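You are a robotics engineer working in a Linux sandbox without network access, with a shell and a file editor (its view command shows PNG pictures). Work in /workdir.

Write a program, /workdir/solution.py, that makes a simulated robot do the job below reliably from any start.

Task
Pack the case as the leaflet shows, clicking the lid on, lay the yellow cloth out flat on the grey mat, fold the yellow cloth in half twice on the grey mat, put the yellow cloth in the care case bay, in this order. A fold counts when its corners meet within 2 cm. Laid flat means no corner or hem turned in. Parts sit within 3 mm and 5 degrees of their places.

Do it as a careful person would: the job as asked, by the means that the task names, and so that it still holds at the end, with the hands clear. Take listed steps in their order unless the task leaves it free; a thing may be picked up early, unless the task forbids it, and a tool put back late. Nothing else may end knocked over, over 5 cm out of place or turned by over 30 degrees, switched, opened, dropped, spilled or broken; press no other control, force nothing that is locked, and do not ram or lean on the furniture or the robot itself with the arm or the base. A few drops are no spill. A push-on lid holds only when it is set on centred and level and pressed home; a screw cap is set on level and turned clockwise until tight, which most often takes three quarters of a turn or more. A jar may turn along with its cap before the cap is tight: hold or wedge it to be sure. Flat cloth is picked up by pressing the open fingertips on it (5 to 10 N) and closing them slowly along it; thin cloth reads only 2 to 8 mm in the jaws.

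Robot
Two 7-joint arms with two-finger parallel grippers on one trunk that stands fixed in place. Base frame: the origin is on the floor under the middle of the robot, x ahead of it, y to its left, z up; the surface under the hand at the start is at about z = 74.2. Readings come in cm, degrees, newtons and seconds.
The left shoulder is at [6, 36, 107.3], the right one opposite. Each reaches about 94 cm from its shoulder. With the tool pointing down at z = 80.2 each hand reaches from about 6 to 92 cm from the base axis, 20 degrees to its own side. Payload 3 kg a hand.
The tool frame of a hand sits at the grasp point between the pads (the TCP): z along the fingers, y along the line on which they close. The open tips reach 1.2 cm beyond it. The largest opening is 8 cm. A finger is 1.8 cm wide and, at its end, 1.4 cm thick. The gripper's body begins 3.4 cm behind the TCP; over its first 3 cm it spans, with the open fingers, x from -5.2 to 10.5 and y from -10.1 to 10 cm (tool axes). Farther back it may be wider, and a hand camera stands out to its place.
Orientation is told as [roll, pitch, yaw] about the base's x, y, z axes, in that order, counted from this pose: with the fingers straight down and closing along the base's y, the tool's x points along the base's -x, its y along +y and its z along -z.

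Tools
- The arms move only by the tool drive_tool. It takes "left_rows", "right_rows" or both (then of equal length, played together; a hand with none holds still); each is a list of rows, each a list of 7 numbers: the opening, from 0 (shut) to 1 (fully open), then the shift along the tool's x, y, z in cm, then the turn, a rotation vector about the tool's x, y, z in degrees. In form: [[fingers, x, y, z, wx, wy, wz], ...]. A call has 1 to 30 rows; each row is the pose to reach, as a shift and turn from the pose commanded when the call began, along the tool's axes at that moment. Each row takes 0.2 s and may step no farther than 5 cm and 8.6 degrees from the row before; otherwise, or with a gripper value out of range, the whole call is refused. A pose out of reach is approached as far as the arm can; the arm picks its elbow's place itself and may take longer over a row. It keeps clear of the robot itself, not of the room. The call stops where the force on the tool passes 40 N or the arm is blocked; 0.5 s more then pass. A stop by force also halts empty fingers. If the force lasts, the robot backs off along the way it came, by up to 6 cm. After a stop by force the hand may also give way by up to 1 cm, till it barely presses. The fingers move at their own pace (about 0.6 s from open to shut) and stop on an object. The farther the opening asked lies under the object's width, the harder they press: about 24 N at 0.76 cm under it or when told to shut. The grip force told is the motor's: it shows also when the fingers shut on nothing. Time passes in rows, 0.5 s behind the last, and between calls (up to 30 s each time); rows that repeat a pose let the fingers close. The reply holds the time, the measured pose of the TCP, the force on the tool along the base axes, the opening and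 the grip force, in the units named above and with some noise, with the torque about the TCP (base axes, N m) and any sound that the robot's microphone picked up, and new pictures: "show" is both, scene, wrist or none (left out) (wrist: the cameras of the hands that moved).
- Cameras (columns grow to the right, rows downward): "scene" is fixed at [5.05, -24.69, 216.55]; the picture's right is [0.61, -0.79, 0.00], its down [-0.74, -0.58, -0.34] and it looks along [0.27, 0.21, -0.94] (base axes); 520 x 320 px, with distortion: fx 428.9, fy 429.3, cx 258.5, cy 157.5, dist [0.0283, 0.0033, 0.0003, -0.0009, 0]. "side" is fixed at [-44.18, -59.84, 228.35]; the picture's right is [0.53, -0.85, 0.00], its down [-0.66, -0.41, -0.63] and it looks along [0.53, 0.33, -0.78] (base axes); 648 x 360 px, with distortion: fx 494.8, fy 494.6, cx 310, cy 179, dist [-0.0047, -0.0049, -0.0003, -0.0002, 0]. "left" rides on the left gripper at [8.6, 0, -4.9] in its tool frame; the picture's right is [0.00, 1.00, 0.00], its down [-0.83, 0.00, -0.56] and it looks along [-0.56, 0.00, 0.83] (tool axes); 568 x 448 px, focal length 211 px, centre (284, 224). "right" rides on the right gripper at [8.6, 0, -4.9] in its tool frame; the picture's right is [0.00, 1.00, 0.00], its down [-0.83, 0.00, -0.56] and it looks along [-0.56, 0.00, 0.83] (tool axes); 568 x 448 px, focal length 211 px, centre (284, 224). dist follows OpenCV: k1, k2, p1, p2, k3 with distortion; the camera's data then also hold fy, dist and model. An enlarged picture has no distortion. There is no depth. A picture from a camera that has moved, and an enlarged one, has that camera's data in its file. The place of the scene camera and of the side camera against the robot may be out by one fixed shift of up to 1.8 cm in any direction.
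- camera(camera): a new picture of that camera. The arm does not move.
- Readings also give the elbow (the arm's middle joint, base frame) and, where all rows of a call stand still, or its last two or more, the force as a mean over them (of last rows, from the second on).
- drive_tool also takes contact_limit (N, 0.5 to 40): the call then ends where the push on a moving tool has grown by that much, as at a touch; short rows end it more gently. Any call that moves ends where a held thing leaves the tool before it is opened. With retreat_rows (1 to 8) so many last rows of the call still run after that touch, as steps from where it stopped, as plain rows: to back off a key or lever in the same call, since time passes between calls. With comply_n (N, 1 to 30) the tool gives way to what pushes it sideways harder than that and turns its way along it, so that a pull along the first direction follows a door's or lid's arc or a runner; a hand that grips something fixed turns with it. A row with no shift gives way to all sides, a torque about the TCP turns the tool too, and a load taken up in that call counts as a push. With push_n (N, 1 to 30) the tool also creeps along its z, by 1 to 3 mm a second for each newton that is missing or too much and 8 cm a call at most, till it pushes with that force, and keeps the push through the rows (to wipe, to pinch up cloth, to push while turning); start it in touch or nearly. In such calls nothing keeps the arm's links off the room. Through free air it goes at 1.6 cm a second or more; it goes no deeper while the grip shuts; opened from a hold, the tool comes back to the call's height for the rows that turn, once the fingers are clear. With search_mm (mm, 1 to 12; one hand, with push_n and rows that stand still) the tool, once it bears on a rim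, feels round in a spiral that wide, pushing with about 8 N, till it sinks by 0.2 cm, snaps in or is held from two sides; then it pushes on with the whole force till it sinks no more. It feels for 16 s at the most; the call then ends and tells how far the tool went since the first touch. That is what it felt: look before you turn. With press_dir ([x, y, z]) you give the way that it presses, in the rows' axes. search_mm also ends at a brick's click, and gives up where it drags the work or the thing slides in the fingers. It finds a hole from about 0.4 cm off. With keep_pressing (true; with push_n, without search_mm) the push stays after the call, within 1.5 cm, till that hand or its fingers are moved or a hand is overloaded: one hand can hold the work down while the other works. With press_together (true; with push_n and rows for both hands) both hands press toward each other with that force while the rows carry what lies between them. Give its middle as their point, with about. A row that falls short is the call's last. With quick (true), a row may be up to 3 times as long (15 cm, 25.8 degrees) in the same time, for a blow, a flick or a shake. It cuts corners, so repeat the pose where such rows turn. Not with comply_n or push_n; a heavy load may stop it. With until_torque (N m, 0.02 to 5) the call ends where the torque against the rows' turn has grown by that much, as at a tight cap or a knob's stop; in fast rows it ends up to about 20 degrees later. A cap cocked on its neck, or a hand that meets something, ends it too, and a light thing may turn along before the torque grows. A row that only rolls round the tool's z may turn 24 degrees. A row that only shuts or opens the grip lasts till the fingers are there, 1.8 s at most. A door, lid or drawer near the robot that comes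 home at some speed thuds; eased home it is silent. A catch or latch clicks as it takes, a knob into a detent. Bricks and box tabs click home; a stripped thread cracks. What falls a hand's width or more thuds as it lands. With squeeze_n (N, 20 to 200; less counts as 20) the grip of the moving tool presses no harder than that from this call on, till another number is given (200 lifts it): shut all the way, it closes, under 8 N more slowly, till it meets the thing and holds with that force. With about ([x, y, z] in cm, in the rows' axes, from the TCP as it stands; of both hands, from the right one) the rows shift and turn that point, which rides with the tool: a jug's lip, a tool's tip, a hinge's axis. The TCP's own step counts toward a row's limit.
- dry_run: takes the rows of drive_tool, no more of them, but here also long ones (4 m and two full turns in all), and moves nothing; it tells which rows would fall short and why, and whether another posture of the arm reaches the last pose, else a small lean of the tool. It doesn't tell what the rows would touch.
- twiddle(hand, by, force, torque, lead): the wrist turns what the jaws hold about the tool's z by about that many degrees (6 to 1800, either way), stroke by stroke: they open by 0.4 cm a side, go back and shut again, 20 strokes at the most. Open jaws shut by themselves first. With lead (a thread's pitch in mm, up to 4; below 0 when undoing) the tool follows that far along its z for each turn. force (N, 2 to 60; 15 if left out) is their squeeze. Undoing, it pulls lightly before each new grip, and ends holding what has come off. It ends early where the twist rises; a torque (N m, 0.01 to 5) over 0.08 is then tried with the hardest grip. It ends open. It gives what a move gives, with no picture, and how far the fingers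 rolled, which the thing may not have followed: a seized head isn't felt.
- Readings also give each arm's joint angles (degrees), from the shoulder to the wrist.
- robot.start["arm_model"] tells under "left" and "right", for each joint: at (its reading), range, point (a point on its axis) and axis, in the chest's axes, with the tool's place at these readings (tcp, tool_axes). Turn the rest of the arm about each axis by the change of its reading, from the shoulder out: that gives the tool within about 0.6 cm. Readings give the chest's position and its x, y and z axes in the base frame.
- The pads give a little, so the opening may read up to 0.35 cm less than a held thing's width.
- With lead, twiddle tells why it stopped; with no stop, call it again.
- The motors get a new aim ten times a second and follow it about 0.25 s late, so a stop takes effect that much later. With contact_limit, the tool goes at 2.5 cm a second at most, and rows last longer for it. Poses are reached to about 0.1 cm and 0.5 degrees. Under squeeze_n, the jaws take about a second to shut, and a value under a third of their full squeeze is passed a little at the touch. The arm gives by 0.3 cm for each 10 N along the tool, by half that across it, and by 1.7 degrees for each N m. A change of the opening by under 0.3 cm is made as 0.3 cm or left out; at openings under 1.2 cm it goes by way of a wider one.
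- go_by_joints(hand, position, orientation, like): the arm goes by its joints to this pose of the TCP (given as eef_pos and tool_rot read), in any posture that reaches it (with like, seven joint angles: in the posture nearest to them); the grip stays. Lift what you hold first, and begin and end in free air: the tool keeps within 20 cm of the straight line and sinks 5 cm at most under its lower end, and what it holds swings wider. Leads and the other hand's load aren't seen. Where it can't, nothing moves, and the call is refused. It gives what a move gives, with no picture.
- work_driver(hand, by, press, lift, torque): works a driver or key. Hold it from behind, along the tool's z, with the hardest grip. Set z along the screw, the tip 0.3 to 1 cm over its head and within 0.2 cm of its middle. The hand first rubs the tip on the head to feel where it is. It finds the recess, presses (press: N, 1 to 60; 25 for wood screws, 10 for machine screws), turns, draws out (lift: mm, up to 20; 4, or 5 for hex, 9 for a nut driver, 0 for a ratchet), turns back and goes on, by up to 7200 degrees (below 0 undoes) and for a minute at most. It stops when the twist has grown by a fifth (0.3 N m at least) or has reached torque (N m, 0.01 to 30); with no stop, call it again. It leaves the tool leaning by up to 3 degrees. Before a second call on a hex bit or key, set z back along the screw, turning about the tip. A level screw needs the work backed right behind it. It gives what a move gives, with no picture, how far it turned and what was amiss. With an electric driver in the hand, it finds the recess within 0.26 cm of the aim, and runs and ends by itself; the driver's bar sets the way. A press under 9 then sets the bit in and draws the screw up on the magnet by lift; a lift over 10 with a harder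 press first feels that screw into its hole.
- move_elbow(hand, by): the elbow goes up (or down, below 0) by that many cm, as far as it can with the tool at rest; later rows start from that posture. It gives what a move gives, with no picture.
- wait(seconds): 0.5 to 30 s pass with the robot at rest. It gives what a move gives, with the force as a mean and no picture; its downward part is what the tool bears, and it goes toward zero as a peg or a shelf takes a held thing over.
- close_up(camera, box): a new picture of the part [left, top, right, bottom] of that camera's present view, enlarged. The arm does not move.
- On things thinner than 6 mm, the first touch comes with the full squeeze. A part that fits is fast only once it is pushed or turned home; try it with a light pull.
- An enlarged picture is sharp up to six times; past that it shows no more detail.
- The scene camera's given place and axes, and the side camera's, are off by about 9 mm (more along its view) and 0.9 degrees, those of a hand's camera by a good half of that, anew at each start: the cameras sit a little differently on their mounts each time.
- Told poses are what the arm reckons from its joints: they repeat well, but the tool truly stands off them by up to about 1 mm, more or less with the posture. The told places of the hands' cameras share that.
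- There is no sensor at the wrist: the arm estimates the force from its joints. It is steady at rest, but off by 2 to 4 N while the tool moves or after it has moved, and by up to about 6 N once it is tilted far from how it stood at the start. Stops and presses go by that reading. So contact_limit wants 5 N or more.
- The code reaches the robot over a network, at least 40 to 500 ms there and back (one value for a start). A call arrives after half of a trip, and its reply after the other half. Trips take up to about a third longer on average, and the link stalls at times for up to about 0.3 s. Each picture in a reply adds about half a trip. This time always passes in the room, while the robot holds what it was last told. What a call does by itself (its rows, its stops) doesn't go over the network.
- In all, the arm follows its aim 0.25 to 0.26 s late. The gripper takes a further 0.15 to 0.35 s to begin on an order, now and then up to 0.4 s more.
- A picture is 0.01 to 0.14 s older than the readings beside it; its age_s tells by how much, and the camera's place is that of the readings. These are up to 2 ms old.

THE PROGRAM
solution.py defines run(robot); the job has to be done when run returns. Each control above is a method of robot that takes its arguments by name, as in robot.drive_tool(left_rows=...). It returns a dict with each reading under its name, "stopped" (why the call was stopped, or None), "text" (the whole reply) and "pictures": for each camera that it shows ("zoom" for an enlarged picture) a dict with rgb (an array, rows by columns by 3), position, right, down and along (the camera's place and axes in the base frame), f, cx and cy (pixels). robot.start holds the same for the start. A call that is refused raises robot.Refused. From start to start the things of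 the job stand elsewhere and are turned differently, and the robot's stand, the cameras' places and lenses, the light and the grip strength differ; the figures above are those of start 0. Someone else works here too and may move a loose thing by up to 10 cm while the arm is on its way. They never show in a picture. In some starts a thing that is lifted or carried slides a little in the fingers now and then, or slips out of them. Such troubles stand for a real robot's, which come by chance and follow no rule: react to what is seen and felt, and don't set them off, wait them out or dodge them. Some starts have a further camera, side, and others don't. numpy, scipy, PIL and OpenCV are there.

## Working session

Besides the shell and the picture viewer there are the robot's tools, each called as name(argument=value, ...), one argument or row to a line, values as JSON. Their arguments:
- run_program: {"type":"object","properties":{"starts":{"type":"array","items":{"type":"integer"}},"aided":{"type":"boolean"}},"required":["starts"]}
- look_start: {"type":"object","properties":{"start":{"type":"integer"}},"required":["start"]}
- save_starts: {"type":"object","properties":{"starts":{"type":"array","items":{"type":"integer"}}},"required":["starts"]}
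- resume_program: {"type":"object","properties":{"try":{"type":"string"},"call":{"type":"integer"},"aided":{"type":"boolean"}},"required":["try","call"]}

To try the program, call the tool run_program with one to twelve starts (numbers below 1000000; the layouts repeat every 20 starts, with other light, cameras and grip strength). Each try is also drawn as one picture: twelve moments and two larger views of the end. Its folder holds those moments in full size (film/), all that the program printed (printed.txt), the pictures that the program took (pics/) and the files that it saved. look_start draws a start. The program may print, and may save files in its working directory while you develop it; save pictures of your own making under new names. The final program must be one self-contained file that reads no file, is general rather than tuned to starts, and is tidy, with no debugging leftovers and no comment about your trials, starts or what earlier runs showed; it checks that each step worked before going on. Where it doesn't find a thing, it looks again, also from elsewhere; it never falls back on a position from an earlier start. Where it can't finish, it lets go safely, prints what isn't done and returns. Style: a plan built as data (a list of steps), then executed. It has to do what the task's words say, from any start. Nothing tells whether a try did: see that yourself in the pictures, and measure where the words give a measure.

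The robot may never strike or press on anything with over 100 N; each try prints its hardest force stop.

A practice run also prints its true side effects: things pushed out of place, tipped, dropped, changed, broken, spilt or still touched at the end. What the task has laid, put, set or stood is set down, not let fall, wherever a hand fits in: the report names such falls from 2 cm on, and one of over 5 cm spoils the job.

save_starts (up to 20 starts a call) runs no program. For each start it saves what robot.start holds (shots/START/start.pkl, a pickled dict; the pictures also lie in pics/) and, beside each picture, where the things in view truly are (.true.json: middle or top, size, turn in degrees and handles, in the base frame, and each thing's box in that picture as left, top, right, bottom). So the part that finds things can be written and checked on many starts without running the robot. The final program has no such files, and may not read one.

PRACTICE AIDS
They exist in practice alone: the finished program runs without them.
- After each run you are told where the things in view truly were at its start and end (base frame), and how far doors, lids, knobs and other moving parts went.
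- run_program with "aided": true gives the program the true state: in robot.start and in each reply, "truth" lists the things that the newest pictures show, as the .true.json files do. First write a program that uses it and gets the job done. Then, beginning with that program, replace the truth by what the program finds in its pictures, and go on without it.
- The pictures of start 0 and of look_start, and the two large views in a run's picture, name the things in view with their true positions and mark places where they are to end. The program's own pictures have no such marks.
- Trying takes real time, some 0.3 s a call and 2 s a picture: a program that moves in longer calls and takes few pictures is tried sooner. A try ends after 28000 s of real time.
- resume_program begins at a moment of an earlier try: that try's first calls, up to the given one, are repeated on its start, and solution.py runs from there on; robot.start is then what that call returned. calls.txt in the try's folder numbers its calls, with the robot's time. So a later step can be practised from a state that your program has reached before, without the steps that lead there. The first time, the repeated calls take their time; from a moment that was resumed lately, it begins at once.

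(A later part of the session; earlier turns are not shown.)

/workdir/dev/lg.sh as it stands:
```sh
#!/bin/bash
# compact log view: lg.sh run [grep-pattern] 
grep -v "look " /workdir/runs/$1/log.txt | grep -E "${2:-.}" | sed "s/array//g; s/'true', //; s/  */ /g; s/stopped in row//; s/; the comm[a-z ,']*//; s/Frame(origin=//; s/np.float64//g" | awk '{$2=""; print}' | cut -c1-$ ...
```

```bash
cd /workdir; for s in 0 1; do echo == $s; sed -n '/PACKED/,$p' runs/066_start$s/log.txt > /tmp/l.txt; grep -v "look " /tmp/l.txt | grep -E 'spread|trailing|length|apart|failed|LOST|hem|flat\?|pinch \[' | sed "s/array//g; s/  */ /g; s/np.float64//g" | awk '{$2=""; print}' | cut -c1-130; done
```

```text
== 0
385.7  spread [[55.6,42.4,-0.1],[55.5,33.3,-0.1],[69.1,23.7,-0.1],[48.5,27.6,-0.1]] 0.3 5.7 {}
385.7  flat? 259.95 [14.64 9.24 23.98 21.29] [2.63 4.05 0.46 1.84] [1.69 0.86 3.53 5.47] 48.0
385.7  hem 3.24 -1 0.3 0 0
411.8  pinch [('left', 0.0)]
411.8  CLOTH LOST {'left'} [([66.41, 23.83, 75.81])]
411.8  step failed
416.1  spread [[55.4,42.2,-0.1],[55.6,33.1,-0.1],[67.3,23.8,-0.1],[48.5,27.6,-0.1]] 0.32 5.7 {}
416.1  flat? 261.1 [15.49 24.19 6.37 20.71] [3.05 4.08 3.76 2.06] [2.11 5.46 0.82 7.42] 47.67
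416.1  hem 3.48 -1 0.3 0 0
432.6  pinch [('left', 0.27)]
456.3  trailing [51.89 -0.71] 96.83 0.12 true 1 0.3
456.3  length 28.79
465.9  trailing [52.19 -0.64] 96.59 0.14 true 1 0.4
485.8  pinch [('left', 0.22)]
512.9  trailing [40.89 -0.9 ] 83.19 0.23 true 3 1.0
512.9  length 30.36
523.2  trailing [40.67 -1.01] 19.67 1.02 true 3 0.8
544.3  pinch [('left', 0.22)]
573.0  trailing [51.68 -1.69] 106.69 0.47 true 1 0.7
573.0  length 29.76
587.0  trailing [51.25 -2.06] 101.1 0.17 true 1 0.4
606.7  pinch [('left', 0.23)]
634.1  trailing [54.71 -1.37] 93.5 0.18 true 3 0.3
634.1  length 29.81
643.8  trailing [54.56 -1.51] 83.25 0.35 true 3 0.1
664.2  pinch [('left', 0.23)]
664.2  step failed
673.9  spread [[43.3,8.6,0.1],[51.3,29.5,-0.1],[56.8,10.1,0.2],[55.1,-2.1,0.1]] 0.41 3.6 {}
673.9  flat? 347.69 [ 8.62 27.78 7.36 29.92] [3.7 0.86 2.87 1.64] [1.98 1.5 0.78 7.1 ] 32.36
673.9  hem 2.87 1 0.4 0 0
690.0  pinch [('left', 0.29)]
714.4  trailing [56.96 3.31] 82.33 0.22 true 3 2.2
714.4  length 25.71
724.9  trailing [57.14 3.41] 80.5 0.74 true 3 2.2
744.5  pinch [('left', 0.43)]
772.2  trailing [41.94 1.69] 65.15 0.85 true 1 0.8
772.2  length 27.55
782.8  trailing [43.48 2.19] 85.63 0.83 true 1 2.4
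804.1  pinch [('left', 0.25)]
832.7  trailing [53.58 1.7 ] 74.86 0.3 true 3 0.5
832.7  length 26.58
842.6  trailing [54.62 3.39] 62.01 0.73 true 3 2.5
863.5  pinch [('left', 0.23)]
891.3  trailing [51.55 1.61] 109.05 0.63 true 1 1.3
891.3  length 26.46
901.0  trailing [51.31 1.59] 102.32 0.49 true 1 1.1
921.2  pinch [('left', 0.23)]
921.2  step failed
== 1
341.6  spread [[66.8,38.0,-0.1],[64.7,29.4,0.4],[75.9,17.9,-0.1],[64.2,23.6,-0.1]] 0.26 4.4 {13:5.8}
341.6  flat? 214.34 [11.89 20.23 4.9 26.57] [2.98 0.92 1.49 1.81] [1.01 4.78 0.49 4.19] 48.05
341.6  hem 2.98 -1 0.25 0 0
357.8  pinch [('left', 0.07)]
357.8  CLOTH LOST {'left'} [([73.36, 18.55, 75.96])]
357.8  step failed
362.2  spread [[66.8,38.0,-0.1],[64.8,29.1,0.6],[76.3,17.9,-0.1],[64.2,23.5,-0.1]] 0.27 4.6 {13:5.7}
362.2  flat? 225.15 [11.14 20.12 5.28 25.88] [2.43 2.06 1.27 1.36] [1.29 3.75 1.03 4.53] 47.03
362.2  hem 2.43 -1 0.26 0 0
377.5  pinch [('left', 0.42)]
401.9  trailing [57.08 0.99] 45.63 0.62 true 2 7.8
401.9  length 23.23
411.1  trailing [63.95 -0.88] 71.77 0.55 true 2 0.7
429.9  pinch [('left', 0.24)]
455.1  trailing [53.93 -7.42] 35.3 0.67 true 0 0.4
455.1  length 30.8
464.9  trailing [53.92 -7.22] 11.57 1.1 true 0 0.5
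483.2  pinch [('left', 0.0)]
483.2  CLOTH LOST {'left'} [([53.42, -4.82, 76.17])]
483.2  step failed
490.3  spread [[54.4,-7.9,0.5],[47.7,8.3,0.1],[51.4,24.6,-0.1],[54.2,2.7,0.1]] 0.37 2.8 {}
490.3  flat? 303.38 [15.18 35.08 4.93 24.73] [0.65 5.5 0.92 1.66] [0.89 2.68 0.75 0.62] 35.83
490.3  hem 1.87 -1 0.35 0 0
505.1  pinch [('left', 0.24)]
529.2  trailing [52.34 -7.07] 31.36 0.64 true 0 0.3
529.2  length 30.25
538.4  trailing [52.3 -7.53] 12.69 0.55 true 0 0.1
558.2  pinch [('left', 0.21)]
584.7  trailing [38.94 -7.73] 82.64 1.03 true 2 0.8
584.7  length 32.73
599.0  pinch [('right', 0.24)]
621.4  trailing [55.44 -2.98] 92.27 0.04 true 3 0.3
621.4  apart 21.22
635.8  pinch [('right', 0.17)]
662.2  spread [[69.0,7.1,1.8],[68.1,-19.7,2.2],[40.3,-19.3,0.1],[44.8,6.0,0.1]] 0.88 2.3 {}
662.2  flat? 751.57 [28. 27.03 27.79 24.9 ] [0.71 0.63 4.31 2.66] [0.49 0.43 1.93 0.7 ] 15.44
662.2  hem 2.66 -1 0.87 0 0
689.5  pinch [('left', 0.07)]
689.5  CLOTH LOST {'left'} [([ 42.22, -17.62, 76.08])]
689.5  step failed
694.9  spread [[69.1,6.2,1.7],[67.3,-20.0,2.3],[40.1,-19.7,0.2],[44.8,6.2,0.1]] 0.89 2.3 {}
694.9  flat? 710.34 [24.79 26.63 25.04 28.23] [2.96 0.81 4.01 2.35] [0.51 0.62 1.33 5.09] 16.25
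694.9  hem 2.96 -1 0.82 0 0
719.0  pinch [('left', 0.17)]
741.0  trailing [44.35 -9.43] 91.78 0.05 true 3 0.2
741.0  length 32.98
756.7  pinch [('right', 0.24)]
779.3  trailing [62.19 -0.4 ] 92.11 0.1 true 0 0.1
779.3  apart 24.82
794.6  pinch [('right', 0.17)]
819.6  spread [[69.1,-20.3,2.4],[69.4,4.8,0.1],[42.7,8.0,0.1],[42.1,-21.2,1.0]] 0.9 3.1 {}
819.6  flat? 772.53 [27.52 25.24 26.51 28.93] [0.38 1.58 2.19 0.63] [0.51 1.17 0.88 1.05] 16.19
819.6  hem 0.63 -1 0.89 0 0
842.9  spread [[67.5,-21.0,0.3],[67.7,7.2,0.7],[38.7,7.7,0.1],[38.7,-21.8,0.9]] 0.99 1.0 {}
842.9  flat? 853.19 [28.65 27.93 28.74 29.31] [0.08 0.91 0.59 0.52] [0.63 0.55 0.3 0.53] 17.15
842.9  hem 0.52 -1 0.99 1 0
```

View /workdir/runs/066_start0/shots.png

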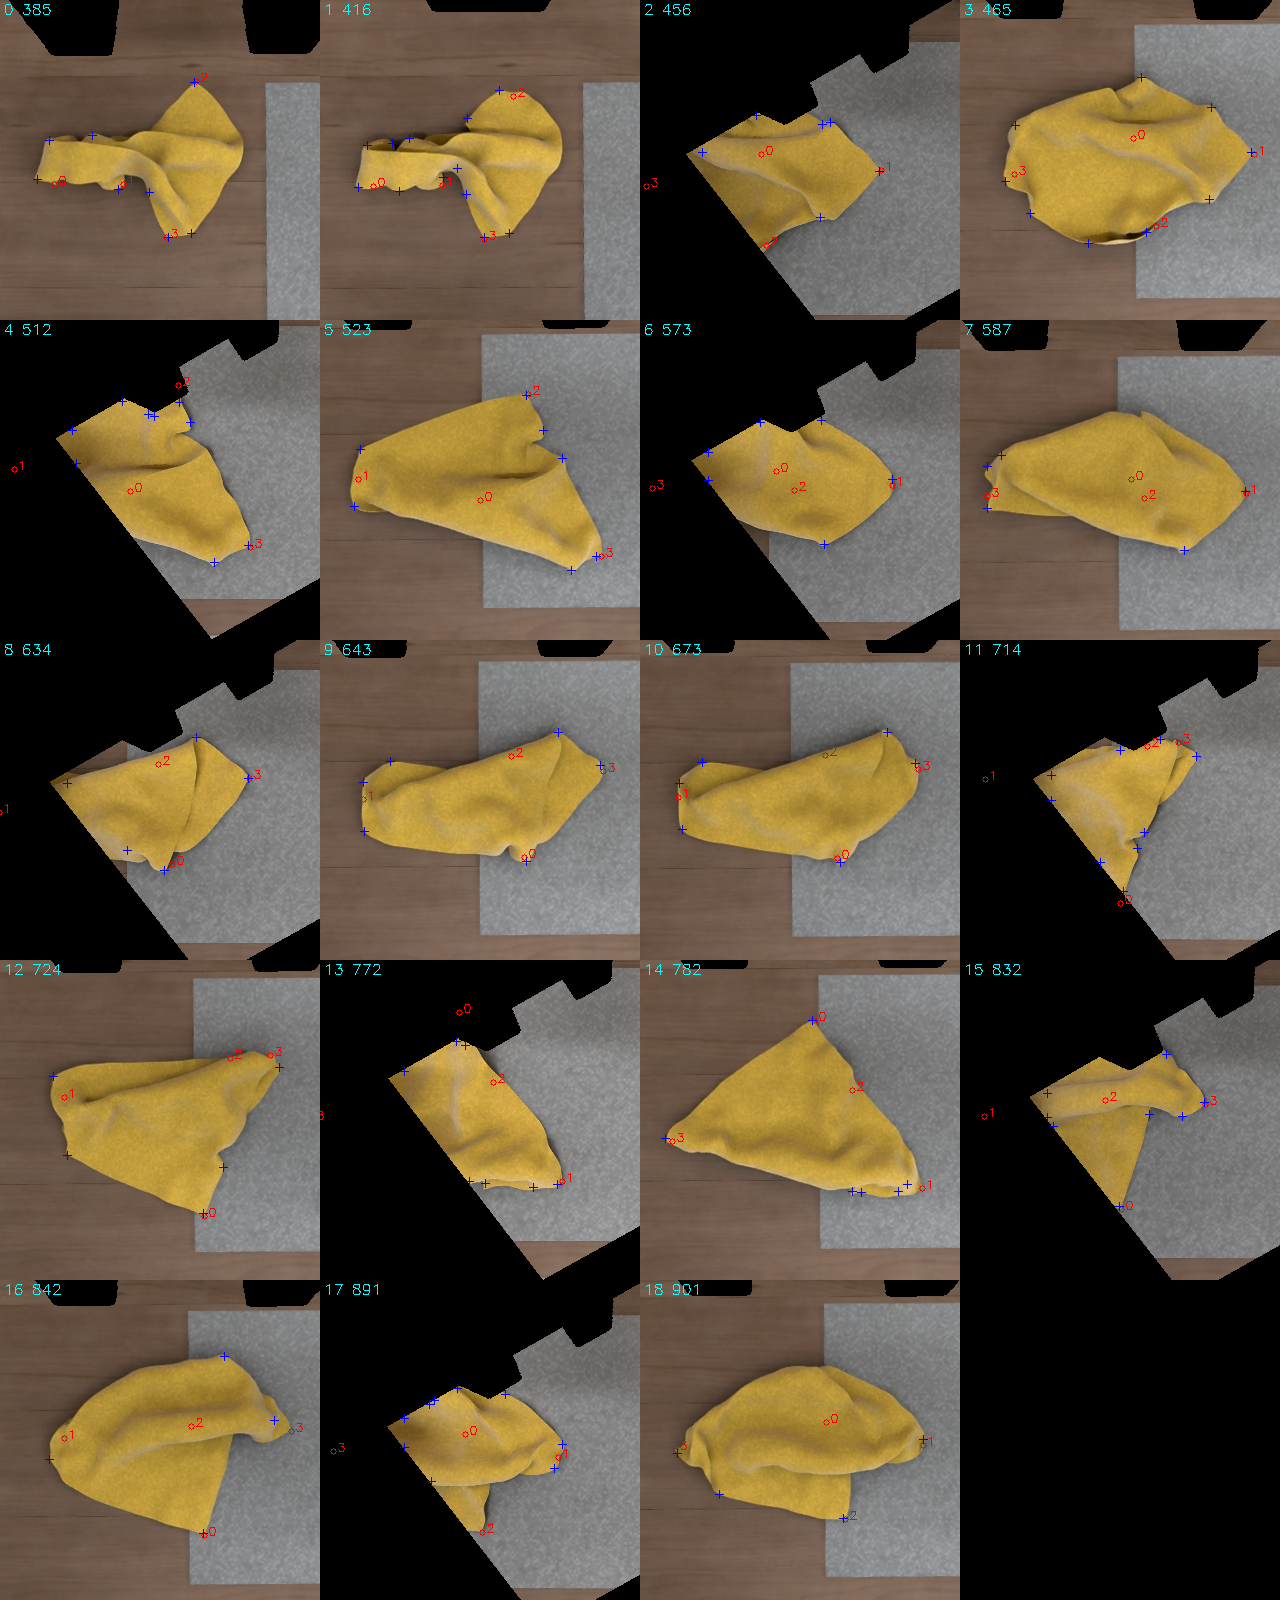

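```bash
cd /workdir && for s in 2 3 4 5; do echo == $s; sed -n '/PACKED/,$p' runs/066_start$s/log.txt > /tmp/l.txt; grep -v "look " /tmp/l.txt | grep -E 'trailing|length|apart|failed|hem|pinch \[|STOP' | sed "s/array//g; s/  */ /g; s/np.float64//g; s/trailing \[[^]]*\]/T/; s/pinch //; s/[][(),']//g; s/left/L/g; s/right/R/g" | awk '{$1="";$2=""; printf "%s |",$0}' | sed 's/  */ /g'; echo; done; for s in 8 9 10; do echo == $s; sed -n '/PACKED/,$p' runs/066_start$s/log.txt > /tmp/l.txt; grep -v "look " /tmp/l.txt | grep -E 'trailing|length|apart|failed|hem|pinch \[|STOP' | sed "s/array//g; s/  */ /g; s/np.float64//g; s/trailing \[[^]]*\]/T/; s/pinch //; s/[][(),']//g; s/left/L/g; s/right/R/g" | awk '{$1="";$2=""; printf "%s |",$0}' | sed 's/  */ /g'; echo; done; dev/lg.sh 066_start0 '^ *(5[2-9][0-9]|6[0-3][0-9])\.' 170
```

```text
== 2
 hem 1.86 -1 0.21 0 0 | L 0.27 | T 64.97 0.89 true 2 0.3 | length 26.56 | T 83.48 0.11 true 2 0.3 | L 0.12 | T 105.39 0.08 true 2 0.2 | length 26.93 | T 106.67 0.1 true 2 0.4 | L 0.23 | T 38.57 0.64 true 0 0.4 | length 31.0 | T 44.86 0.59 true 0 0.5 | L 0.2 | T 83.56 0.51 true 2 0.2 | length 31.4 | T 84.78 0.54 true 2 0.1 | L 0.0 | step failed | hem 2.77 1 0.36 0 0 | L 0.2 | T 84.33 0.27 true 2 0.2 | length 29.82 | T 84.99 0.19 true 2 0.0 | L 0.0 | step failed | hem 1.27 -1 0.38 0 0 | L 0.2 | T 99.08 0.21 true 2 0.3 | length 29.97 | T 97.7 0.14 true 2 0.3 | L 0.08 | T 106.08 0.11 true 2 0.2 | length 29.37 | T 108.71 0.11 true 2 0.3 | L 0.12 | T 66.63 0.63 true 1 0.2 | length 27.06 | T 76.14 0.63 true 1 0.4 | L 0.27 | T 94.24 0.1 true 3 0.3 | length 25.6 |
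== 3
 hem 2.54 -1 0.21 0 0 | L 0.0 | step failed | hem 3.82 1 0.22 0 0 | L 0.0 | step failed | hem 3.46 1 0.23 0 0 | L 0.25 | T 87.49 0.43 true 2 0.7 | length 24.88 | T 77.54 0.71 true 2 0.2 | L 0.22 | T 59.8 0.24 true 0 0.4 | length 32.31 | R 0.0 | step failed | hem 2.08 1 0.4 0 0 | L 0.18 | T 80.19 0.49 true 0 0.4 | length 32.41 | R 0.0 | step failed | hem 2.0 1 0.46 0 0 | L 0.22 | T 91.17 0.08 true 3 0.3 | length 32.61 | R 0.22 | T 89.27 0.06 true 0 0.3 | apart 22.95 | R 0.0 | T 108.86 0.2 true 0 0.4 | apart 21.96 | R 0.0 | step failed | hem 1.88 1 0.48 0 0 | STOP close stopped in row 8 L hand: the held thing L the tool; the commanded pose is now the measured one | L 0.22 | T 107.61 0.15 true 1 0.6 | length 27.63 | T 106.81 0.32 true 1 0.6 | L 0.29 | T 106.87 0.39 true 3 2.3 | length 28.13 |
== 4
 hem 2.66 1 0.24 0 0 | L 0.0 | step failed | hem 2.7 1 0.26 0 0 | L 0.0 | step failed | hem 2.77 1 0.28 0 0 | L 0.23 | T 95.95 0.18 true 1 0.3 | length 29.47 | T 93.68 0.16 true 1 0.1 | L 0.27 | T 113.29 1.0 true 3 2.6 | length 29.86 | T 107.05 0.49 true 3 4.1 | L 1.01 | T 98.02 0.17 true 1 0.1 | length 33.02 | R 0.25 | T 92.3 0.11 true 2 0.0 | apart 20.61 | R 0.0 | T 111.68 0.12 true 2 0.2 | apart 20.31 | R 0.23 | hem 0.96 -1 0.86 0 0 | L 0.0 R 0.27 | step failed | hem 3.99 1 0.38 0 1 | L 0.25 | T 90.05 0.29 true 2 0.6 | length 28.11 | T 88.67 0.63 true 2 0.2 | L 0.23 | T 105.65 0.08 true 0 5.2 | length 27.76 | T 90.79 0.14 true 0 5.3 | L 0.21 | T 84.95 0.47 true 2 0.4 | length 30.87 | T 87.15 0.62 true 2 0.2 | L 0.21 | T 77.01 0.6 true 0 0.4 | length 34.04 | R 0.25 | T 111.63 0.38 true 1 0.8 | apart 20.83 | R 0.21 |
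== 5
 hem 3.16 1 0.3 0 0 | L 0.23 | T 95.12 0.28 true 1 0.2 | length 29.17 | T 86.14 0.53 true 1 0.3 | L 0.23 | T 94.49 0.08 true 3 0.2 | length 32.42 | R 0.19 | T 87.15 0.08 true 0 0.2 | apart 21.99 | R 0.0 | T 99.77 0.07 true 0 2.5 | apart 21.6 | R 0.0 | step failed | hem 1.41 1 0.62 0 0 | L 0.23 | T 97.87 0.2 true 1 0.2 | length 30.79 | T 96.03 0.31 true 1 0.1 | L 0.23 | T 115.93 0.3 true 3 0.4 | length 30.12 | T 102.57 0.17 true 3 0.7 | L 0.23 | T 116.69 0.48 true 1 0.2 | length 31.03 | T 95.66 0.3 true 1 0.4 | L 0.27 | T 136.04 0.24 true 3 1.2 | length 31.28 | T 132.4 0.29 true 3 1.3 | L 0.23 | step failed | hem 4.95 -1 0.61 0 0 | L 0.23 | T 132.69 0.29 true 3 1.9 | length 31.02 | T 136.34 0.18 true 3 1.9 | L 0.23 | T 138.96 0.36 true 1 0.3 | length 30.81 |
== 8
 hem 1.98 -1 0.2 0 0 | L 0.0 | step failed | hem 2.6 1 0.26 0 0 | L 0.22 | T 76.75 0.21 true 1 0.2 | length 29.32 | T 90.58 0.24 true 1 0.1 | L 0.25 | T 91.59 0.42 true 3 2.4 | length 30.06 | T 93.05 0.43 true 3 2.8 | L 0.25 | T 102.5 0.12 true 1 0.1 | length 30.56 | T 99.35 0.12 true 1 0.3 | L 0.22 | T 72.4 0.39 true 3 0.3 | length 29.07 | T 87.79 0.26 true 3 0.3 | L 0.25 | step failed | hem 5.23 -1 0.56 0 0 | L 0.29 | T 120.55 0.36 true 3 4.3 | length 25.74 | T 89.44 0.25 true 3 4.9 | L 0.22 | T 116.12 0.23 true 1 0.1 | length 29.83 | T 108.12 0.17 true 1 0.6 | L 0.22 | T 86.07 0.14 true 3 0.2 | length 32.44 | R 0.22 | T 92.55 0.04 true 2 0.2 | apart 22.31 | R 0.18 | hem 1.03 -1 0.96 0 0 | hem 0.43 -1 0.98 1 0 |
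== 9
 hem 2.22 -1 0.2 0 0 | L 0.26 | T 63.75 0.72 true 2 0.4 | length 22.35 | T 87.92 0.82 true 2 0.3 | L 0.12 | T 87.31 0.12 true 0 0.3 | length 33.01 | R 0.02 | step failed | hem 3.03 -1 0.39 0 0 | L 0.22 | T 90.04 0.18 true 2 1.6 | length 24.09 | T 89.14 0.25 true 2 1.3 | L 0.24 | T 81.93 0.17 true 0 0.3 | length 31.64 | T 83.32 0.46 true 0 0.2 | L 0.06 | step failed | hem 2.2 -1 0.41 0 0 | L 0.2 | T 56.06 0.2 true 2 0.3 | length 31.75 | T 52.27 0.25 true 2 0.1 | L 0.19 | T 88.86 0.13 true 0 0.3 | length 32.74 | R 0.22 | T 96.24 0.15 true 3 0.7 | apart 21.38 | R 0.24 | hem 1.02 -1 0.92 0 0 | hem 0.76 -1 0.97 1 0 | hem 0.63 -1 1.0 2 0 | STOP stopped in row 1 L hand: the force on the tool passed its limit at 40 N the readings are from after the None | hem 0.69 1 1.0 3 0 | hem 0.68 1 1.0 4 0 | L 0.0 R 0.18 | step failed |
== 10
 hem 2.52 1 0.25 0 0 | L 0.21 | T 84.36 0.19 true 1 0.4 | length 30.72 | T 81.94 0.35 true 1 0.4 | L 0.25 | T 102.6 0.24 true 3 0.3 | length 31.82 | T 92.59 0.16 true 3 0.5 | L 0.23 | T 142.29 0.54 true 1 1.6 | length 32.47 | R 0.21 | T 89.13 0.03 true 2 0.3 | apart 23.56 | R 0.0 | T 98.1 0.05 true 2 3.3 | apart 23.48 | R 0.18 | hem 2.89 1 0.86 0 0 | L 0.07 | step failed | hem 2.91 -1 0.87 0 0 | L 0.18 | T 84.53 0.21 true 2 0.4 | length 31.14 | T 84.04 0.24 true 2 0.5 | L 0.23 | T 99.36 0.05 true 0 0.2 | length 33.81 | R 0.21 | T 106.31 0.47 true 1 0.2 | apart 22.42 | R 0.21 |
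523.2  trailing [40.67 -1.01] 19.67 1.02 true 3 0.8
537.5  press ('l', ([ 42.51, 0.53, -230. , -0. ]), ([ 0.01, -0.06, 0.15]), (4.6))
544.3  pinch [('left', 0.22)]
544.3  pinched [[47.3,14.8,0.0],[49.2,31.1,-0.1],[61.8,8.6,0.1],[41.4,0.7,0.1]] 0.53 4.0 {}
557.8  hung [[53.4,-8.1,19.8],[48.2,-18.1,9.5],[49.9,-7.9,19.1],[50.5,-11.5,41.4]] 0.17 44.1 {02:3.6}
557.8  [(0.22, ([ 0.1, 0.2, -0.4]))]
573.0  trailing [51.68 -1.69] 106.69 0.47 true 1 0.7
573.0  length 29.76
587.0  trailing [51.25 -2.06] 101.1 0.17 true 1 0.4
599.6  press ('l', ([ 51.32, 0.34, -181.71, -0. ]), ([0.01, 0.02, 0.12]), (4.0))
606.7  pinch [('left', 0.23)]
606.7  pinched [[54.2,12.6,1.1],[51.1,0.3,1.4],[50.3,10.7,0.1],[52.1,32.2,-0.1]] 0.48 3.2 {02:4.5}
619.1  hung [[45.3,-8.9,19.5],[49.9,-12.2,43.0],[53.2,-13.6,18.5],[49.6,-13.6,7.7]] 0.16 43.3 {}
619.1  [(0.23, ([ 0. , 0.1, -1.1]))]
634.1  trailing [54.71 -1.37] 93.5 0.18 true 3 0.3
634.1  length 29.81
```

```bash
cd /workdir && cat dev/sheet.py; python3 - <<'E'
import cv2,numpy as np,re
# collect the surveys taken after a lay-out or a smoothing (share>0.8)
tiles=[]
for s in (1,4,8,9,10):
    L=[l for l in open(f'runs/066_start{s}/log.txt') if ' look ' in l or ' hem ' in l or 'PACKED' in l]
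    k=[i for i,l in enumerate(L) if 'PACKED' in l][0]; n=-1
    M=cv2.imread(f'runs/066_start{s}/shots.png')
    for l in L[k+1:]:
        if ' look ' in l: n+=1
        elif float(l.split()[5])>0.8:
            t=M[n//4*320:n//4*320+320,n%4*320:n%4*320+320].copy(); cv2.putText(t,'s%d'%s,(270,14),0,0.5,(255,255,255),1); tiles.append(t)
while len(tiles)%5: tiles.append(tiles[0]*0)
cv2.imwrite('v/s.png',np.vstack([np.hstack(tiles[i:i+5]) for i in range(0,len(tiles),5)]))
print(len(tiles))
E
```

```text
import sys,cv2,numpy as np,glob
# sheet.py cols size run1 run2 ... : all shots of these runs in one picture
cols,S=int(sys.argv[1]),int(sys.argv[2]); T=[]
for r in sys.argv[3:]:
    for f in sorted(glob.glob('/workdir/runs/%s*/shots.png'%r)):
        im=cv2.imread(f)
        for i in range(im.shape[0]//320):
            for j in range(4):
                t=im[i*320:i*320+320,j*320:j*320+320]
                if t.max()>0:
                    t=cv2.resize(t,(S,S),interpolation=cv2.INTER_AREA); cv2.putText(t,f.split('/')[-2].replace('start',''),(3,S-5),0,0.45,(255,255,255),1); T.append(t)
T+=[np.zeros((S,S,3),np.uint8)]*(-len(T)%cols)
cv2.imwrite('/workdir/v/s.png',np.vstack([np.hstack(T[i:i+cols]) for i in range(0,len(T),cols)]))
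15
```

View /workdir/v/s.png

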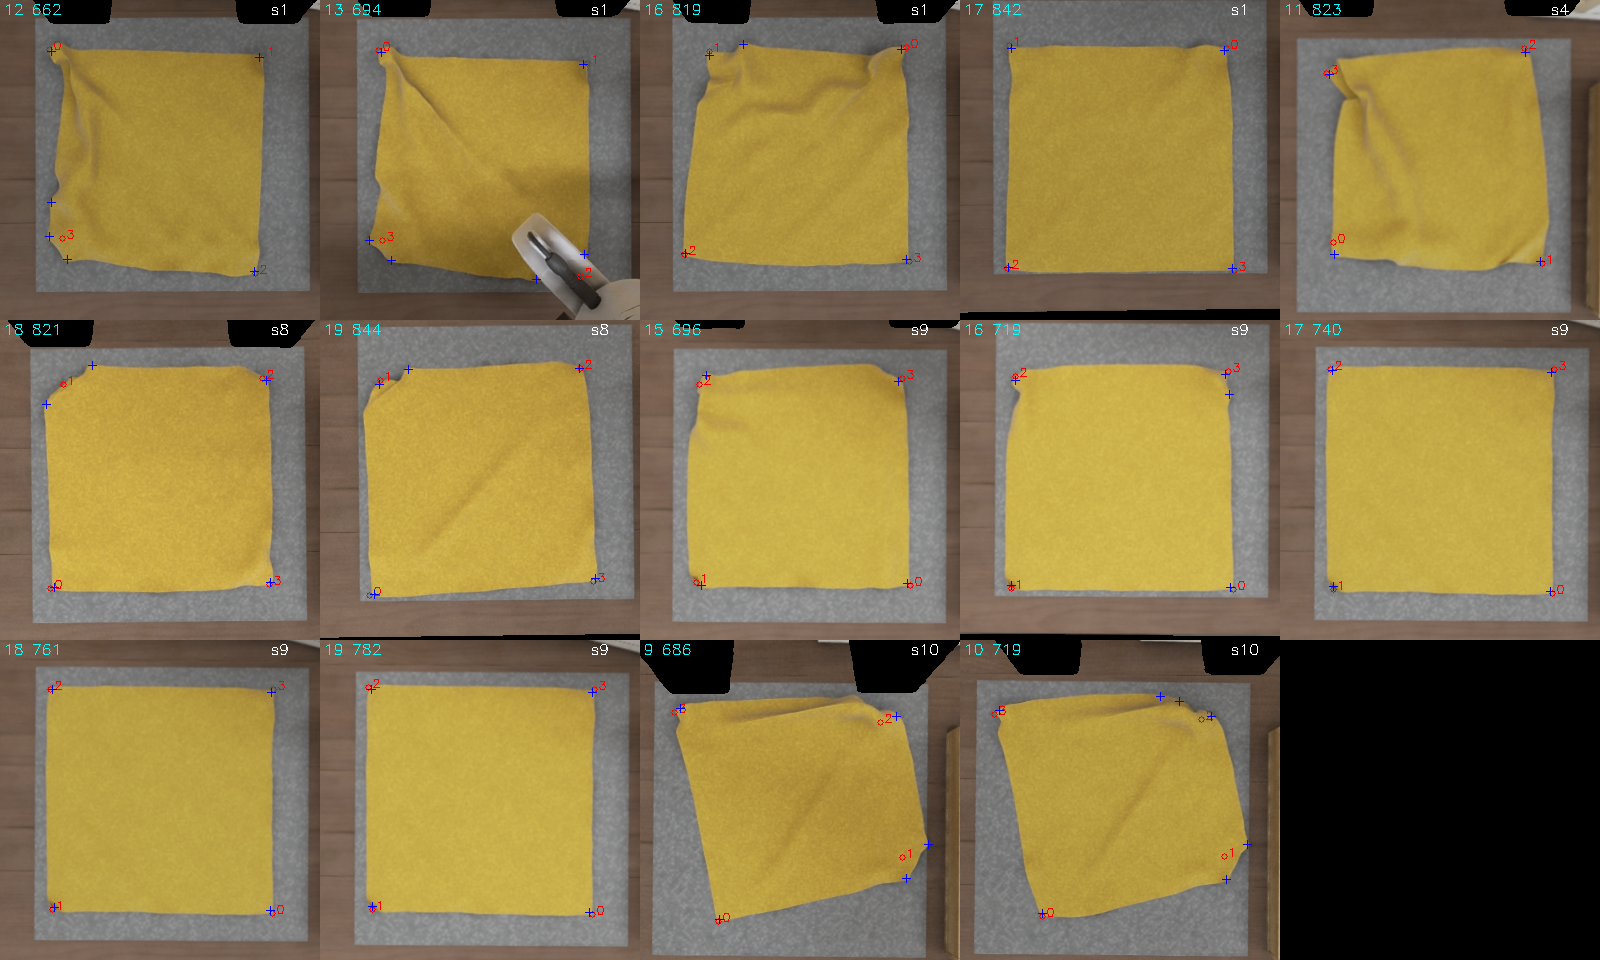

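```bash
cd /workdir && cat src/s50_pack.py
```

```text
# ---------------------------------------------------------------- the job: packing

def gap_to_box(local, radius, xs, ys):
    """Distance on the level from a disc to a box."""
    out = np.maximum([xs[0] - local[0], ys[0] - local[1]], [local[0] - xs[1], local[1] - ys[1]])
    return np.linalg.norm(np.maximum(out, 0)) + min(out.max(), 0) - radius


def gaps_to(places, points):
    """For each place, the distance on the level to the nearest of these points."""
    places = np.asarray(places, float)[..., None, :2]
    return np.linalg.norm(places - np.asarray(points)[:, :2], axis=-1).min(-1, initial=99.0)


@dataclass
class Hold:
    """A part in a hand: the hand's pitch, how far the part hangs below the TCP, and how far it reaches out."""
    hand: str
    part: Part
    pitch: float
    depth: float
    radius: float
    width: float = 0.0

    def pose(self, base, yaw):
        """The pose of the hand that puts the part's underside there."""
        return pose(base, base[2] + self.depth, yaw, self.pitch)


class Packer:
    """Puts the parts into the case. The right hand serves the case; the left hands parts over by way of the mat."""

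    def __init__(self, bench):
        self.bench, self.rig = bench, bench.rig
        self.mistaken = {part: [] for part in PARTS}  # places where a closer look did not find the part

    # looking

    def survey(self, parts=PARTS, near=None):
        """Finds these parts, standing or lying. It looks around `near` first, then from more sides until all are seen."""
        bench = self.bench
        views = [(hand, bench.mat.world(ahead, left), yaw) for hand, ahead, left, yaw in (
            ("left", -4, 34, 0), ("left", -6, 30, -75), ("right", -6, -6, 40), ("right", -4, -28, 0),
            ("left", -10, 38, 40), ("left", 4, 30, -130), ("right", -4, -14, -30), ("right", -12, -2, 110))]
        if near is not None:
            hand = "left" if self.rig.stretch("right", near) > REACH - 14 else "right"
            views = [(hand, near, self.rig.easy_yaw(hand, near) + 45 * side) for side in (1, -1)] + views
        for part in parts:
            bench.feet.pop(part, None)
            bench.lying.pop(part, None)
        pictures = []
        for hand, target, yaw in views:
            pictures.append(bench.view(hand, at(target, bench.table), 38, yaw, 12, 25))
            if len(pictures) < 2:
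                continue
            heap = cloth_places(pictures, bench.mat.world(0.0, 25.0), bench.table + 1.5)
            bench.heap = heap if len(heap) > 0.7 * len(bench.heap) else bench.heap
            for part in sorted(set(parts) - set(bench.feet), key=(LID, TIN, BOTTLE, ROUGE, BRUSH).index):
                self.spot(part, pictures, *((near, 18) if near is not None and len(pictures) == 2
                                            else (bench.mat.world(-2.0, 5.0), 55)))
            if len(bench.feet) == len(PARTS):
                return
        raise Trouble("not found: " + ", ".join(part.name for part in PARTS if part not in bench.feet))

    def spot(self, part, pictures, centre, half):
        """Notes where the part is, if these pictures show it plainly."""
        bench = self.bench
        taken = [(foot, other.radius) for other, foot in bench.feet.items()] + [(xy, 0.5) for xy in self.mistaken[part]]
        xy, score = find_standing(part, pictures, centre, half, bench.table, taken)
        note("survey", part.name, xy, score)
        if part.bands and score < 0.6:
            grasp, yaw, lying = find_lying(part, pictures, centre, half, bench.table)
            note("   lying", grasp, yaw, lying)
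            if lying > max(score, 0.34):
                xy, score, bench.lying[part] = grasp, lying, yaw
        if part in bench.lying or score > (0.58 if part is TIN and gaps_to(xy, bench.heap) < 1 and len(pictures) < 4 else 0.4):
            bench.feet[part] = at(xy, bench.floor_at(xy, part.radius))

    def sight(self, hand, part, foot, reach=4.0):
        """The exact place of a part that stands within `reach` of `foot`, or None."""
        picture = self.rig.look(hand, foot + UP * part.height / 2, 3 + part.height / 3 + reach / 2)
        xy, score = find_standing(part, [picture], foot, reach, foot[2])
        if score < 0.22:
            note("sight", part.name, "none", score)
            return None
        xy, share = fit_standing(part, picture, xy, foot[2])
        note("sight", part.name, xy, score, share, "err", xy - where(part.name)[:2])
        return xy if share > 0.55 else None

    def touches_cloth(self, hand, part):
        """Whether the cloth stands against the part. Where it may, a look from straight above tells."""
        bench = self.bench
        foot = bench.feet[part]
        if gaps_to(foot, bench.heap) > part.radius + 3.5:
            return False
        yaw = bearing(foot[:2] - self.rig.shoulder[hand])
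        picture = bench.view(hand, foot + UP * 3, 24, yaw, 15 if self.rig.stretch(hand, foot) > 55 else 30, 18,
                             straight_down=True)
        heap = cloth_places([picture], foot, bench.table + 3)
        bench.heap = np.r_[bench.heap[gaps_to(bench.heap, [foot]) > 8],
                           heap[np.abs(gaps_to(heap, [foot]) - part.radius - 4.2) < 4]]
        note("cloth gap", part.name, gaps_to(foot, bench.heap) - part.radius)
        return gaps_to(foot, bench.heap) < part.radius + 1.2

    # planning

    def clearances(self, part, xy, yaw, opening):
        """How far the hand, holding `part` at xy, keeps from each other part."""
        level = self.bench.floor_at(xy, part.radius) + (TIP + 0.3 if part in self.bench.lying else part.grip)
        gaps = {}
        for other, foot in self.bench.feet.items():
            if other is part:
                continue
            local = Frame(np.asarray(xy[:2]), yaw).local(foot)
            above = foot[2] + other.height - level
            side = opening / 2 + np.interp(above, [0, 3.4], [1.5, 2.8])
            gaps[other] = gap_to_box(local, other.radius, (-1.1, 1.1), (-side, side)) if above > -TIP - 0.3 else 9.0
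            if above > 3.4 - 0.5:
                gaps[other] = min(gaps[other], gap_to_box(local, other.radius, (-10.5, 5.2), (-10.1, 10.1)))
        return gaps

    def best_yaw(self, hand, part, xy):
        """The best yaw for handling the part at xy, and the parts that are in the way even so."""
        bench = self.bench
        opening = 2 * part.radius + 1.8
        soft = np.r_[bench.heap, bench.case_walls()]
        choices = []
        for yaw in bench.lying[part] + np.arange(-720, 360, 180) if part in bench.lying else np.arange(-270.0, 270.0, 10.0):
            lean = abs(self.rig.lean(hand, xy, yaw))
            if abs(yaw - self.rig.easy_yaw(hand, xy)) > 135:
                continue
            gaps = self.clearances(part, xy, yaw, opening)
            blockers = [other for other, gap in gaps.items() if gap < 0.7]
            ahead, aside = np.abs(Frame(np.asarray(xy[:2]), yaw).local(soft)).T
            under_fingers = np.sum((ahead < 1.5) * np.interp(aside, [part.radius + 0.8, opening / 2 + 2.2], [0.6, 0]))
            under_body = np.sum((ahead < 8) & (aside < 9))
            cost = (10 * len(blockers) - min([2.5, *gaps.values()]) + under_fingers + 0.002 * under_body
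                    + abs(yaw) / 150 + (lean / 5) ** 2)
            choices.append((cost, yaw, blockers))
        return min(choices, key=lambda choice: choice[0])[1:]

    def free_spot(self, hold):
        """A place on the mat within reach of both the holding hand and the right one, clear of other things."""
        bench, rig, part = self.bench, self.rig, hold.part
        spots = bench.mat.world(*np.meshgrid(np.arange(-14, 14.1, 2), np.arange(-14, 14.1, 2))).reshape(-1, 2)
        merit = 2 * np.minimum(gaps_to(spots, bench.heap), 9) + 2 * np.minimum(gaps_to(spots, bench.case_walls()), 12)
        for hand in {hold.hand, "right"}:
            stretch = rig.stretch(hand, spots)
            merit -= 3 * np.abs(stretch - np.clip(stretch, NEAREST + 5, REACH - 3))
        for other, foot in bench.feet.items():
            if other is not part:
                distance = gaps_to(spots, [foot])
                merit += 3 * np.minimum(distance, 8) + (abs(other.height - part.height) > 2.4) * np.minimum(distance, 17)
        shared = spots[np.argmin(np.maximum(*(rig.stretch(hand, spots) for hand in HANDS)))]
        away = gaps_to(spots, [shared])
        merit += 0.8 * np.minimum(away, 17) if part.height > 5 and LID not in bench.packed else -0.05 * away
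        return spots[np.argmax(merit - 0.02 * gaps_to(spots, [bench.feet[part]]))]

    def carry_levels(self, hold, places):
        """For each place, the height of the TCP at which the part and the hand clear everything there."""
        bench, part = self.bench, hold.part
        things = [([foot], other.radius, foot[2] + other.height) for other, foot in bench.feet.items() if other is not part]
        things += [(bench.case_walls(), 0.5, bench.table + CASE_HEIGHT), (bench.heap, 0.5, bench.table + 6.5)]
        levels = np.full(len(places), bench.mat_top + 1.8 + hold.depth)
        for points, radius, top in things:
            gaps = gaps_to(places, points) - radius
            levels = np.maximum(levels, np.select([gaps < hold.radius + 1.2, gaps < part.radius + 4.0, gaps < 16],
                                                  [top + 1.5 + hold.depth, top + 1.2 + TIP, top + 1.5 - 3.4]))
        return levels

    # handling

    def pick(self, hand, part, high):
        """Takes hold of the part where it stands, by its very top if `high`. None if that did not work."""
        bench, rig = self.bench, self.rig
        foot = bench.feet[part]
        yaw, _ = self.best_yaw(hand, part, foot)
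        depth = max(part.grip, part.height - 0.1) if high else part.grip
        hold = Hold(hand, part, np.clip(rig.lean(hand, foot, yaw), -15, 20), depth, part.radius, part.width_at(depth))
        bench.give_room(hand, foot)
        rig.opening[hand] = min(8.0, 2 * part.radius + (0.9 if high else 1.8))
        tallest = max(f[2] + p.height for p, f in bench.feet.items() if np.linalg.norm(f[:2] - foot[:2]) < 17)
        hover = max(foot[2] + part.height + 3.5, tallest - 1.0, foot[2] + 8.0)
        bench.fly(hand, raised(hold.pose(foot, yaw), hover), rest=1)
        xy = self.sight(hand, part, foot)
        if xy is None:
            self.mistaken[part].append(foot)
            self.survey([part], foot[:2])
            return None
        self.mistaken[part].clear()
        bench.feet[part] = at(xy, bench.floor_at(xy, part.radius))
        if np.linalg.norm(xy - foot[:2]) > 1.0:
            return None
        return self.close_on(hold, hold.pose(bench.feet[part], yaw), part.height - depth)

    def close_on(self, hold, grasp, proud):
        """Comes down on a part that stands `proud` over the pose `grasp`, and grips it. None if that did not work."""
        rig, hand = self.rig, hold.hand
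        hover = rig.pose(hand)[2]
        rig.go(hand, raised(grasp, hover), raised(grasp, grasp[2] + proud + TIP + 0.6), step=2.0)
        rig.go(hand, grasp, step=0.5, contact_limit=8)
        if rig.pose(hand)[2] < grasp[2] + 0.4:
            rig.settle(hand, grasp, 0.06)
            rig.set_opening([hand], 0)
            note("gripped", hold.part.name, rig.width(hand), rig.pose(hand) - grasp, grasp[3:], inhand(hand, hold.part))
            if abs(rig.width(hand) - hold.width + 0.1) < 0.4:
                return hold
            rig.set_opening([hand], hold.width + 1.0)
        note("blocked", rig.pose(hand), grasp, rig.force(hand))
        rig.go(hand, raised(rig.pose(hand), hover), step=2.0)
        self.survey([hold.part], grasp[:2])
        return None

    def let_go(self, hold):
        rig, hand, part = self.rig, hold.hand, hold.part
        rig.set_opening([hand], max(rig.width(hand), hold.width) + 0.7)
        rig.opening[hand] = max(rig.opening[hand], 2 * part.radius + 0.6)
        place = rig.pose(hand)
        clear = place[2] + part.height - hold.depth + TIP + 0.5
        rig.go(hand, raised(place, clear), raised(place, max(clear + 2.0, self.bench.table + 10)), step=1.5, rest=1)

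    def kept(self, hold):
        """Whether the part is still in the fingers. If it is not, it is looked for."""
        rig, hand = self.rig, hold.hand
        if rig.state["stopped"]:
            rig.play({hand: [rig.pose(hand)] * 3})
        if rig.width(hand) > hold.width - 0.8:
            return True
        place = rig.pose(hand)
        note("LOST", hold.part.name, place, inhand(hand, hold.part))
        rig.go(hand, raised(place, self.bench.table + CRUISE + 3), step=2.0)
        self.survey([hold.part], place[:2])
        return False

    def carry(self, hold, target):
        """Takes the held part to the pose `target`, no higher than is needed. False if it got lost on the way."""
        rig, hand = self.rig, hold.hand
        for extra in (0.0, 3.0):
            start = rig.pose(hand)
            path = np.linspace(start, target, 2 + int(np.linalg.norm(target[:2] - start[:2])))
            apart = np.linalg.norm(path[:, None, :2] - path[:, :2], axis=-1)
            path[:, 2] = (self.carry_levels(hold, path) - 0.8 * np.maximum(apart - 2.5, 0)).max(1) + extra
            stopped = (rig.go(hand, path[0], step=1.5, smooth=True)
                       or rig.go(hand, *path, target, step=2.0, smooth=True, rest=1))
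            if not self.kept(hold):
                return False
            if not stopped:
                note("held", hold.part.name, inhand(hand, hold.part))
                return True
        raise Trouble(f"the way with the {hold.part.name} is blocked")

    def set_down(self, hold, spot=None, yaw=None):
        """Puts the held part on the mat, by default on a free spot. False if it got lost on the way."""
        bench, rig, hand = self.bench, self.rig, hold.hand
        spot = at(self.free_spot(hold) if spot is None else spot, bench.mat_top)
        yaw = self.best_yaw(hand, hold.part, spot)[0] if yaw is None else yaw
        bench.give_room(hand, spot)
        if not self.carry(hold, hold.pose(spot + UP * 1.8, yaw)):
            return False
        rig.lower(hand, spot[2] + hold.depth - 0.4, step=0.2)
        self.let_go(hold)
        bench.feet[hold.part] = spot
        return True

    def stand_up(self, part):
        """One step toward standing a fallen part up: it is laid on the mat foot to the robot, and from there raised."""
        bench, rig = self.bench, self.rig
        hand = bench.hand_for(bench.feet[part])
        rig.opening[hand] = 2 * part.radius + 2.0
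        above = bench.view(hand, bench.feet[part], 22, self.best_yaw(hand, part, bench.feet[part])[0], 10, 10, True)
        xy, bearing_to_foot, score = find_lying(part, [above], bench.feet[part], 10, bench.feet[part][2])
        note("lying", part.name, xy, bearing_to_foot, score, where(part.name))
        if score < 0.25:
            self.survey([part], xy)
            return
        bench.feet[part], bench.lying[part] = at(xy, bench.floor_at(xy)), bearing_to_foot
        spots = bench.mat.world(*np.meshgrid(np.arange(0.0, 11, 2), np.arange(-6.0, 11, 2))).reshape(-1, 2)
        things = np.r_[bench.heap, bench.case_walls(), [f[:2] for p, f in bench.feet.items() if p is not part]]
        room = gaps_to(spots[:, None] - np.outer([0, 6, 12, 18], [1, 0]), things).min(1)
        spot = spots[np.argmax(np.minimum(room, 13) - np.maximum(rig.stretch(hand, spots) - REACH + 8, 0))]
        backward = rig.wrist_yaw(hand, spot, 180.0)
        ready = np.linalg.norm(xy - spot) < 3 and abs(wrap(bearing_to_foot - 180)) < 15
        yaw = backward + wrap(bearing_to_foot - 180) if ready else self.best_yaw(hand, part, xy)[0]
        hold = Hold(hand, part, -20.0 if ready else 0.0, max(part.lying_height, TIP + 0.4), part.grip, 2 * part.lying_height)
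        grasp = hold.pose(bench.feet[part], yaw)
        bench.fly(hand, raised(grasp, bench.table + 11))
        if not self.close_on(hold, grasp, 2 * part.radius - hold.depth):
            return
        if not ready:
            if self.set_down(hold, spot, rig.wrist_yaw(hand, spot, 180 + yaw - bearing_to_foot)):
                bench.lying[part] = 180.0
            return
        upright = pose(xy, bench.mat_top + part.grip + 1.5, yaw, hold.pitch + 90)
        rig.go(hand, raised(grasp, upright[2]), upright, step=1.5, rest=1)
        if self.kept(hold):
            rig.lower(hand, upright[2] - 2.2, step=0.15)
            rig.set_opening([hand], rig.opening[hand] + hold.width + 2.0)
            back = rig.pose(hand) + np.r_[-5 * attitude(*upright[3:])[:, 2], 0, 0, 0]
            rig.go(hand, back, raised(back, bench.table + 20), pose(back, bench.table + 20, yaw), step=2.0)
            del bench.lying[part]

    def fetch(self, part):
        """Gets the part into the right hand, first moving aside whatever stands in the way."""
        bench = self.bench
        wanted = [part]
        for _ in range(20):
            current = wanted[-1]
            hand = bench.hand_for(bench.feet[current])
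            tangled = current not in bench.lying and self.touches_cloth(hand, current)
            blockers = [other for other in self.best_yaw(hand, current, bench.feet[current])[1]
                        if other not in wanted and other not in bench.packed]
            if blockers:
                wanted.append(max(blockers, key=lambda other: other.height))
            elif current in bench.lying:
                self.stand_up(current)
            elif hold := self.pick(hand, current, tangled):
                if current is part and hand == "right" and not tangled:
                    return hold
                if self.set_down(hold) and current is not part:
                    wanted.pop()
                if tangled:
                    bench.heap = bench.heap[:0]
                    self.survey([])
        raise Trouble(f"the {part.name} could not be picked up")

    def line_up(self, hold):
        """Brings the held part next to its seat and takes the case's exact place. False if the part got lost."""
        bench, part = self.bench, hold.part
        for _ in range(3):
            hover = bench.table + (CASE_FLOOR + TIN.height + 1.8 if part is LID else CASE_HEIGHT + 1.5)
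            beyond = at(bench.seat(part)[:2] + 2.5 * heading(bench.case.yaw), hover)
            if not self.carry(hold, hold.pose(beyond, bench.case.yaw)):
                return False
            standing = [(part, beyond)] + [(p, bench.seat(p)) for p in bench.packed]
            picture = self.rig.look("right", at(bench.seat(part), bench.table + CASE_RACK), 10.0)
            focus = bench.case.local(bench.seat(part))[1]
            if any(bench.refit_case(picture, bench.case, shift, standing, focus) for shift in (0, 1.5)):
                return True
            self.rig.go("right", raised(self.rig.pose("right"), bench.table + CRUISE + hold.depth + 3), step=2.0)
            bench.locate_case()
        raise Trouble("the holes of the case were not seen")

    def over_seat(self, hold, height):
        """Holds the part this high over its seat, and gives the pose of the hand with the part seated."""
        rig = self.rig
        seated = hold.pose(self.bench.seat(hold.part), self.bench.case.yaw)
        above = raised(seated, seated[2] + height)
        rig.go("right", raised(seated, max(rig.pose("right")[2], above[2])), above, step=0.8, rest=1)
        rig.settle("right", above)
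        return seated

    def insert(self, hold):
        """Lowers the held part into its hole, feeling for it if it meets the rim. False if it does not go in."""
        rig = self.rig
        seated = self.over_seat(hold, CASE_RACK - CASE_FLOOR + 0.5)
        for _ in range(3):
            rig.lower("right", seated[2] - 0.4, step=0.2)
            note("lowered", rig.pose("right") - seated, rig.force("right"))
            if rig.pose("right")[2] < seated[2] + 0.7 or rig.width("right") < hold.width - 0.8:
                self.let_go(hold)
                return True
            rig.play({"right": [rig.pose("right")] * 3}, push_n=5, search_mm=3)
            note("searched", rig.pose("right") - seated, rig.force("right"))
        return False

    def click_on(self, hold):
        """Sets the held lid on the tin and presses it home. True once it has been heard to snap."""
        rig = self.rig
        seated = self.over_seat(hold, LID.height + 0.4)
        rig.heard.clear()
        rig.lower("right", seated[2] - 0.4, step=0.15)
        note("lowered", rig.pose("right") - seated, rig.force("right"))
        rig.play({"right": [rig.pose("right")] * 8}, push_n=15)
        note("pushed", rig.pose("right") - seated, rig.force("right"))
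        self.let_go(hold)
        top = self.bench.seat(LID) + UP * LID.height
        touch = pose(top, top[2] + TIP, seated[3])
        rig.opening["right"] = 1.5
        for _ in range(3):
            rig.go("right", raised(touch, rig.pose("right")[2]), raised(touch, touch[2] + 1.2), step=2.0, rest=1)
            rig.lower("right", touch[2] - 0.5, step=0.2)
            rig.play({"right": [rig.pose("right")] * 10}, push_n=30)
            proud = rig.pose("right")[2] - touch[2]
            note("pressed", proud, rig.force("right"), rig.heard)
            rig.go("right", raised(rig.pose("right"), self.bench.table + 10), step=1.5, rest=1)
            if any("snap" in sound or "click" in sound for sound in rig.heard):
                return True
        return proud < 0.15

    def seated(self, part):
        """Whether the part is seen standing in its seat."""
        seat = self.bench.seat(part)
        xy = self.sight("right", part, seat, 1.0)
        note("seated", part.name, None if xy is None else xy - seat[:2])
        return xy is not None and np.linalg.norm(xy - seat[:2]) < 0.6

    def pack(self, part):
        """Puts one part in its place and sees that it is there."""
        bench = self.bench
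        for _ in range(8):
            hold = self.fetch(part)
            if not self.line_up(hold):
                continue
            placed = self.click_on(hold) if part is LID else self.insert(hold)
            if placed and self.seated(part):
                bench.feet[part] = bench.seat(part)
                bench.packed.append(part)
                return
            if placed or part is LID:
                self.survey([part], bench.seat(part)[:2])
            elif self.set_down(hold):
                bench.locate_case()
        raise Trouble(f"the {part.name} did not go into its place")
```

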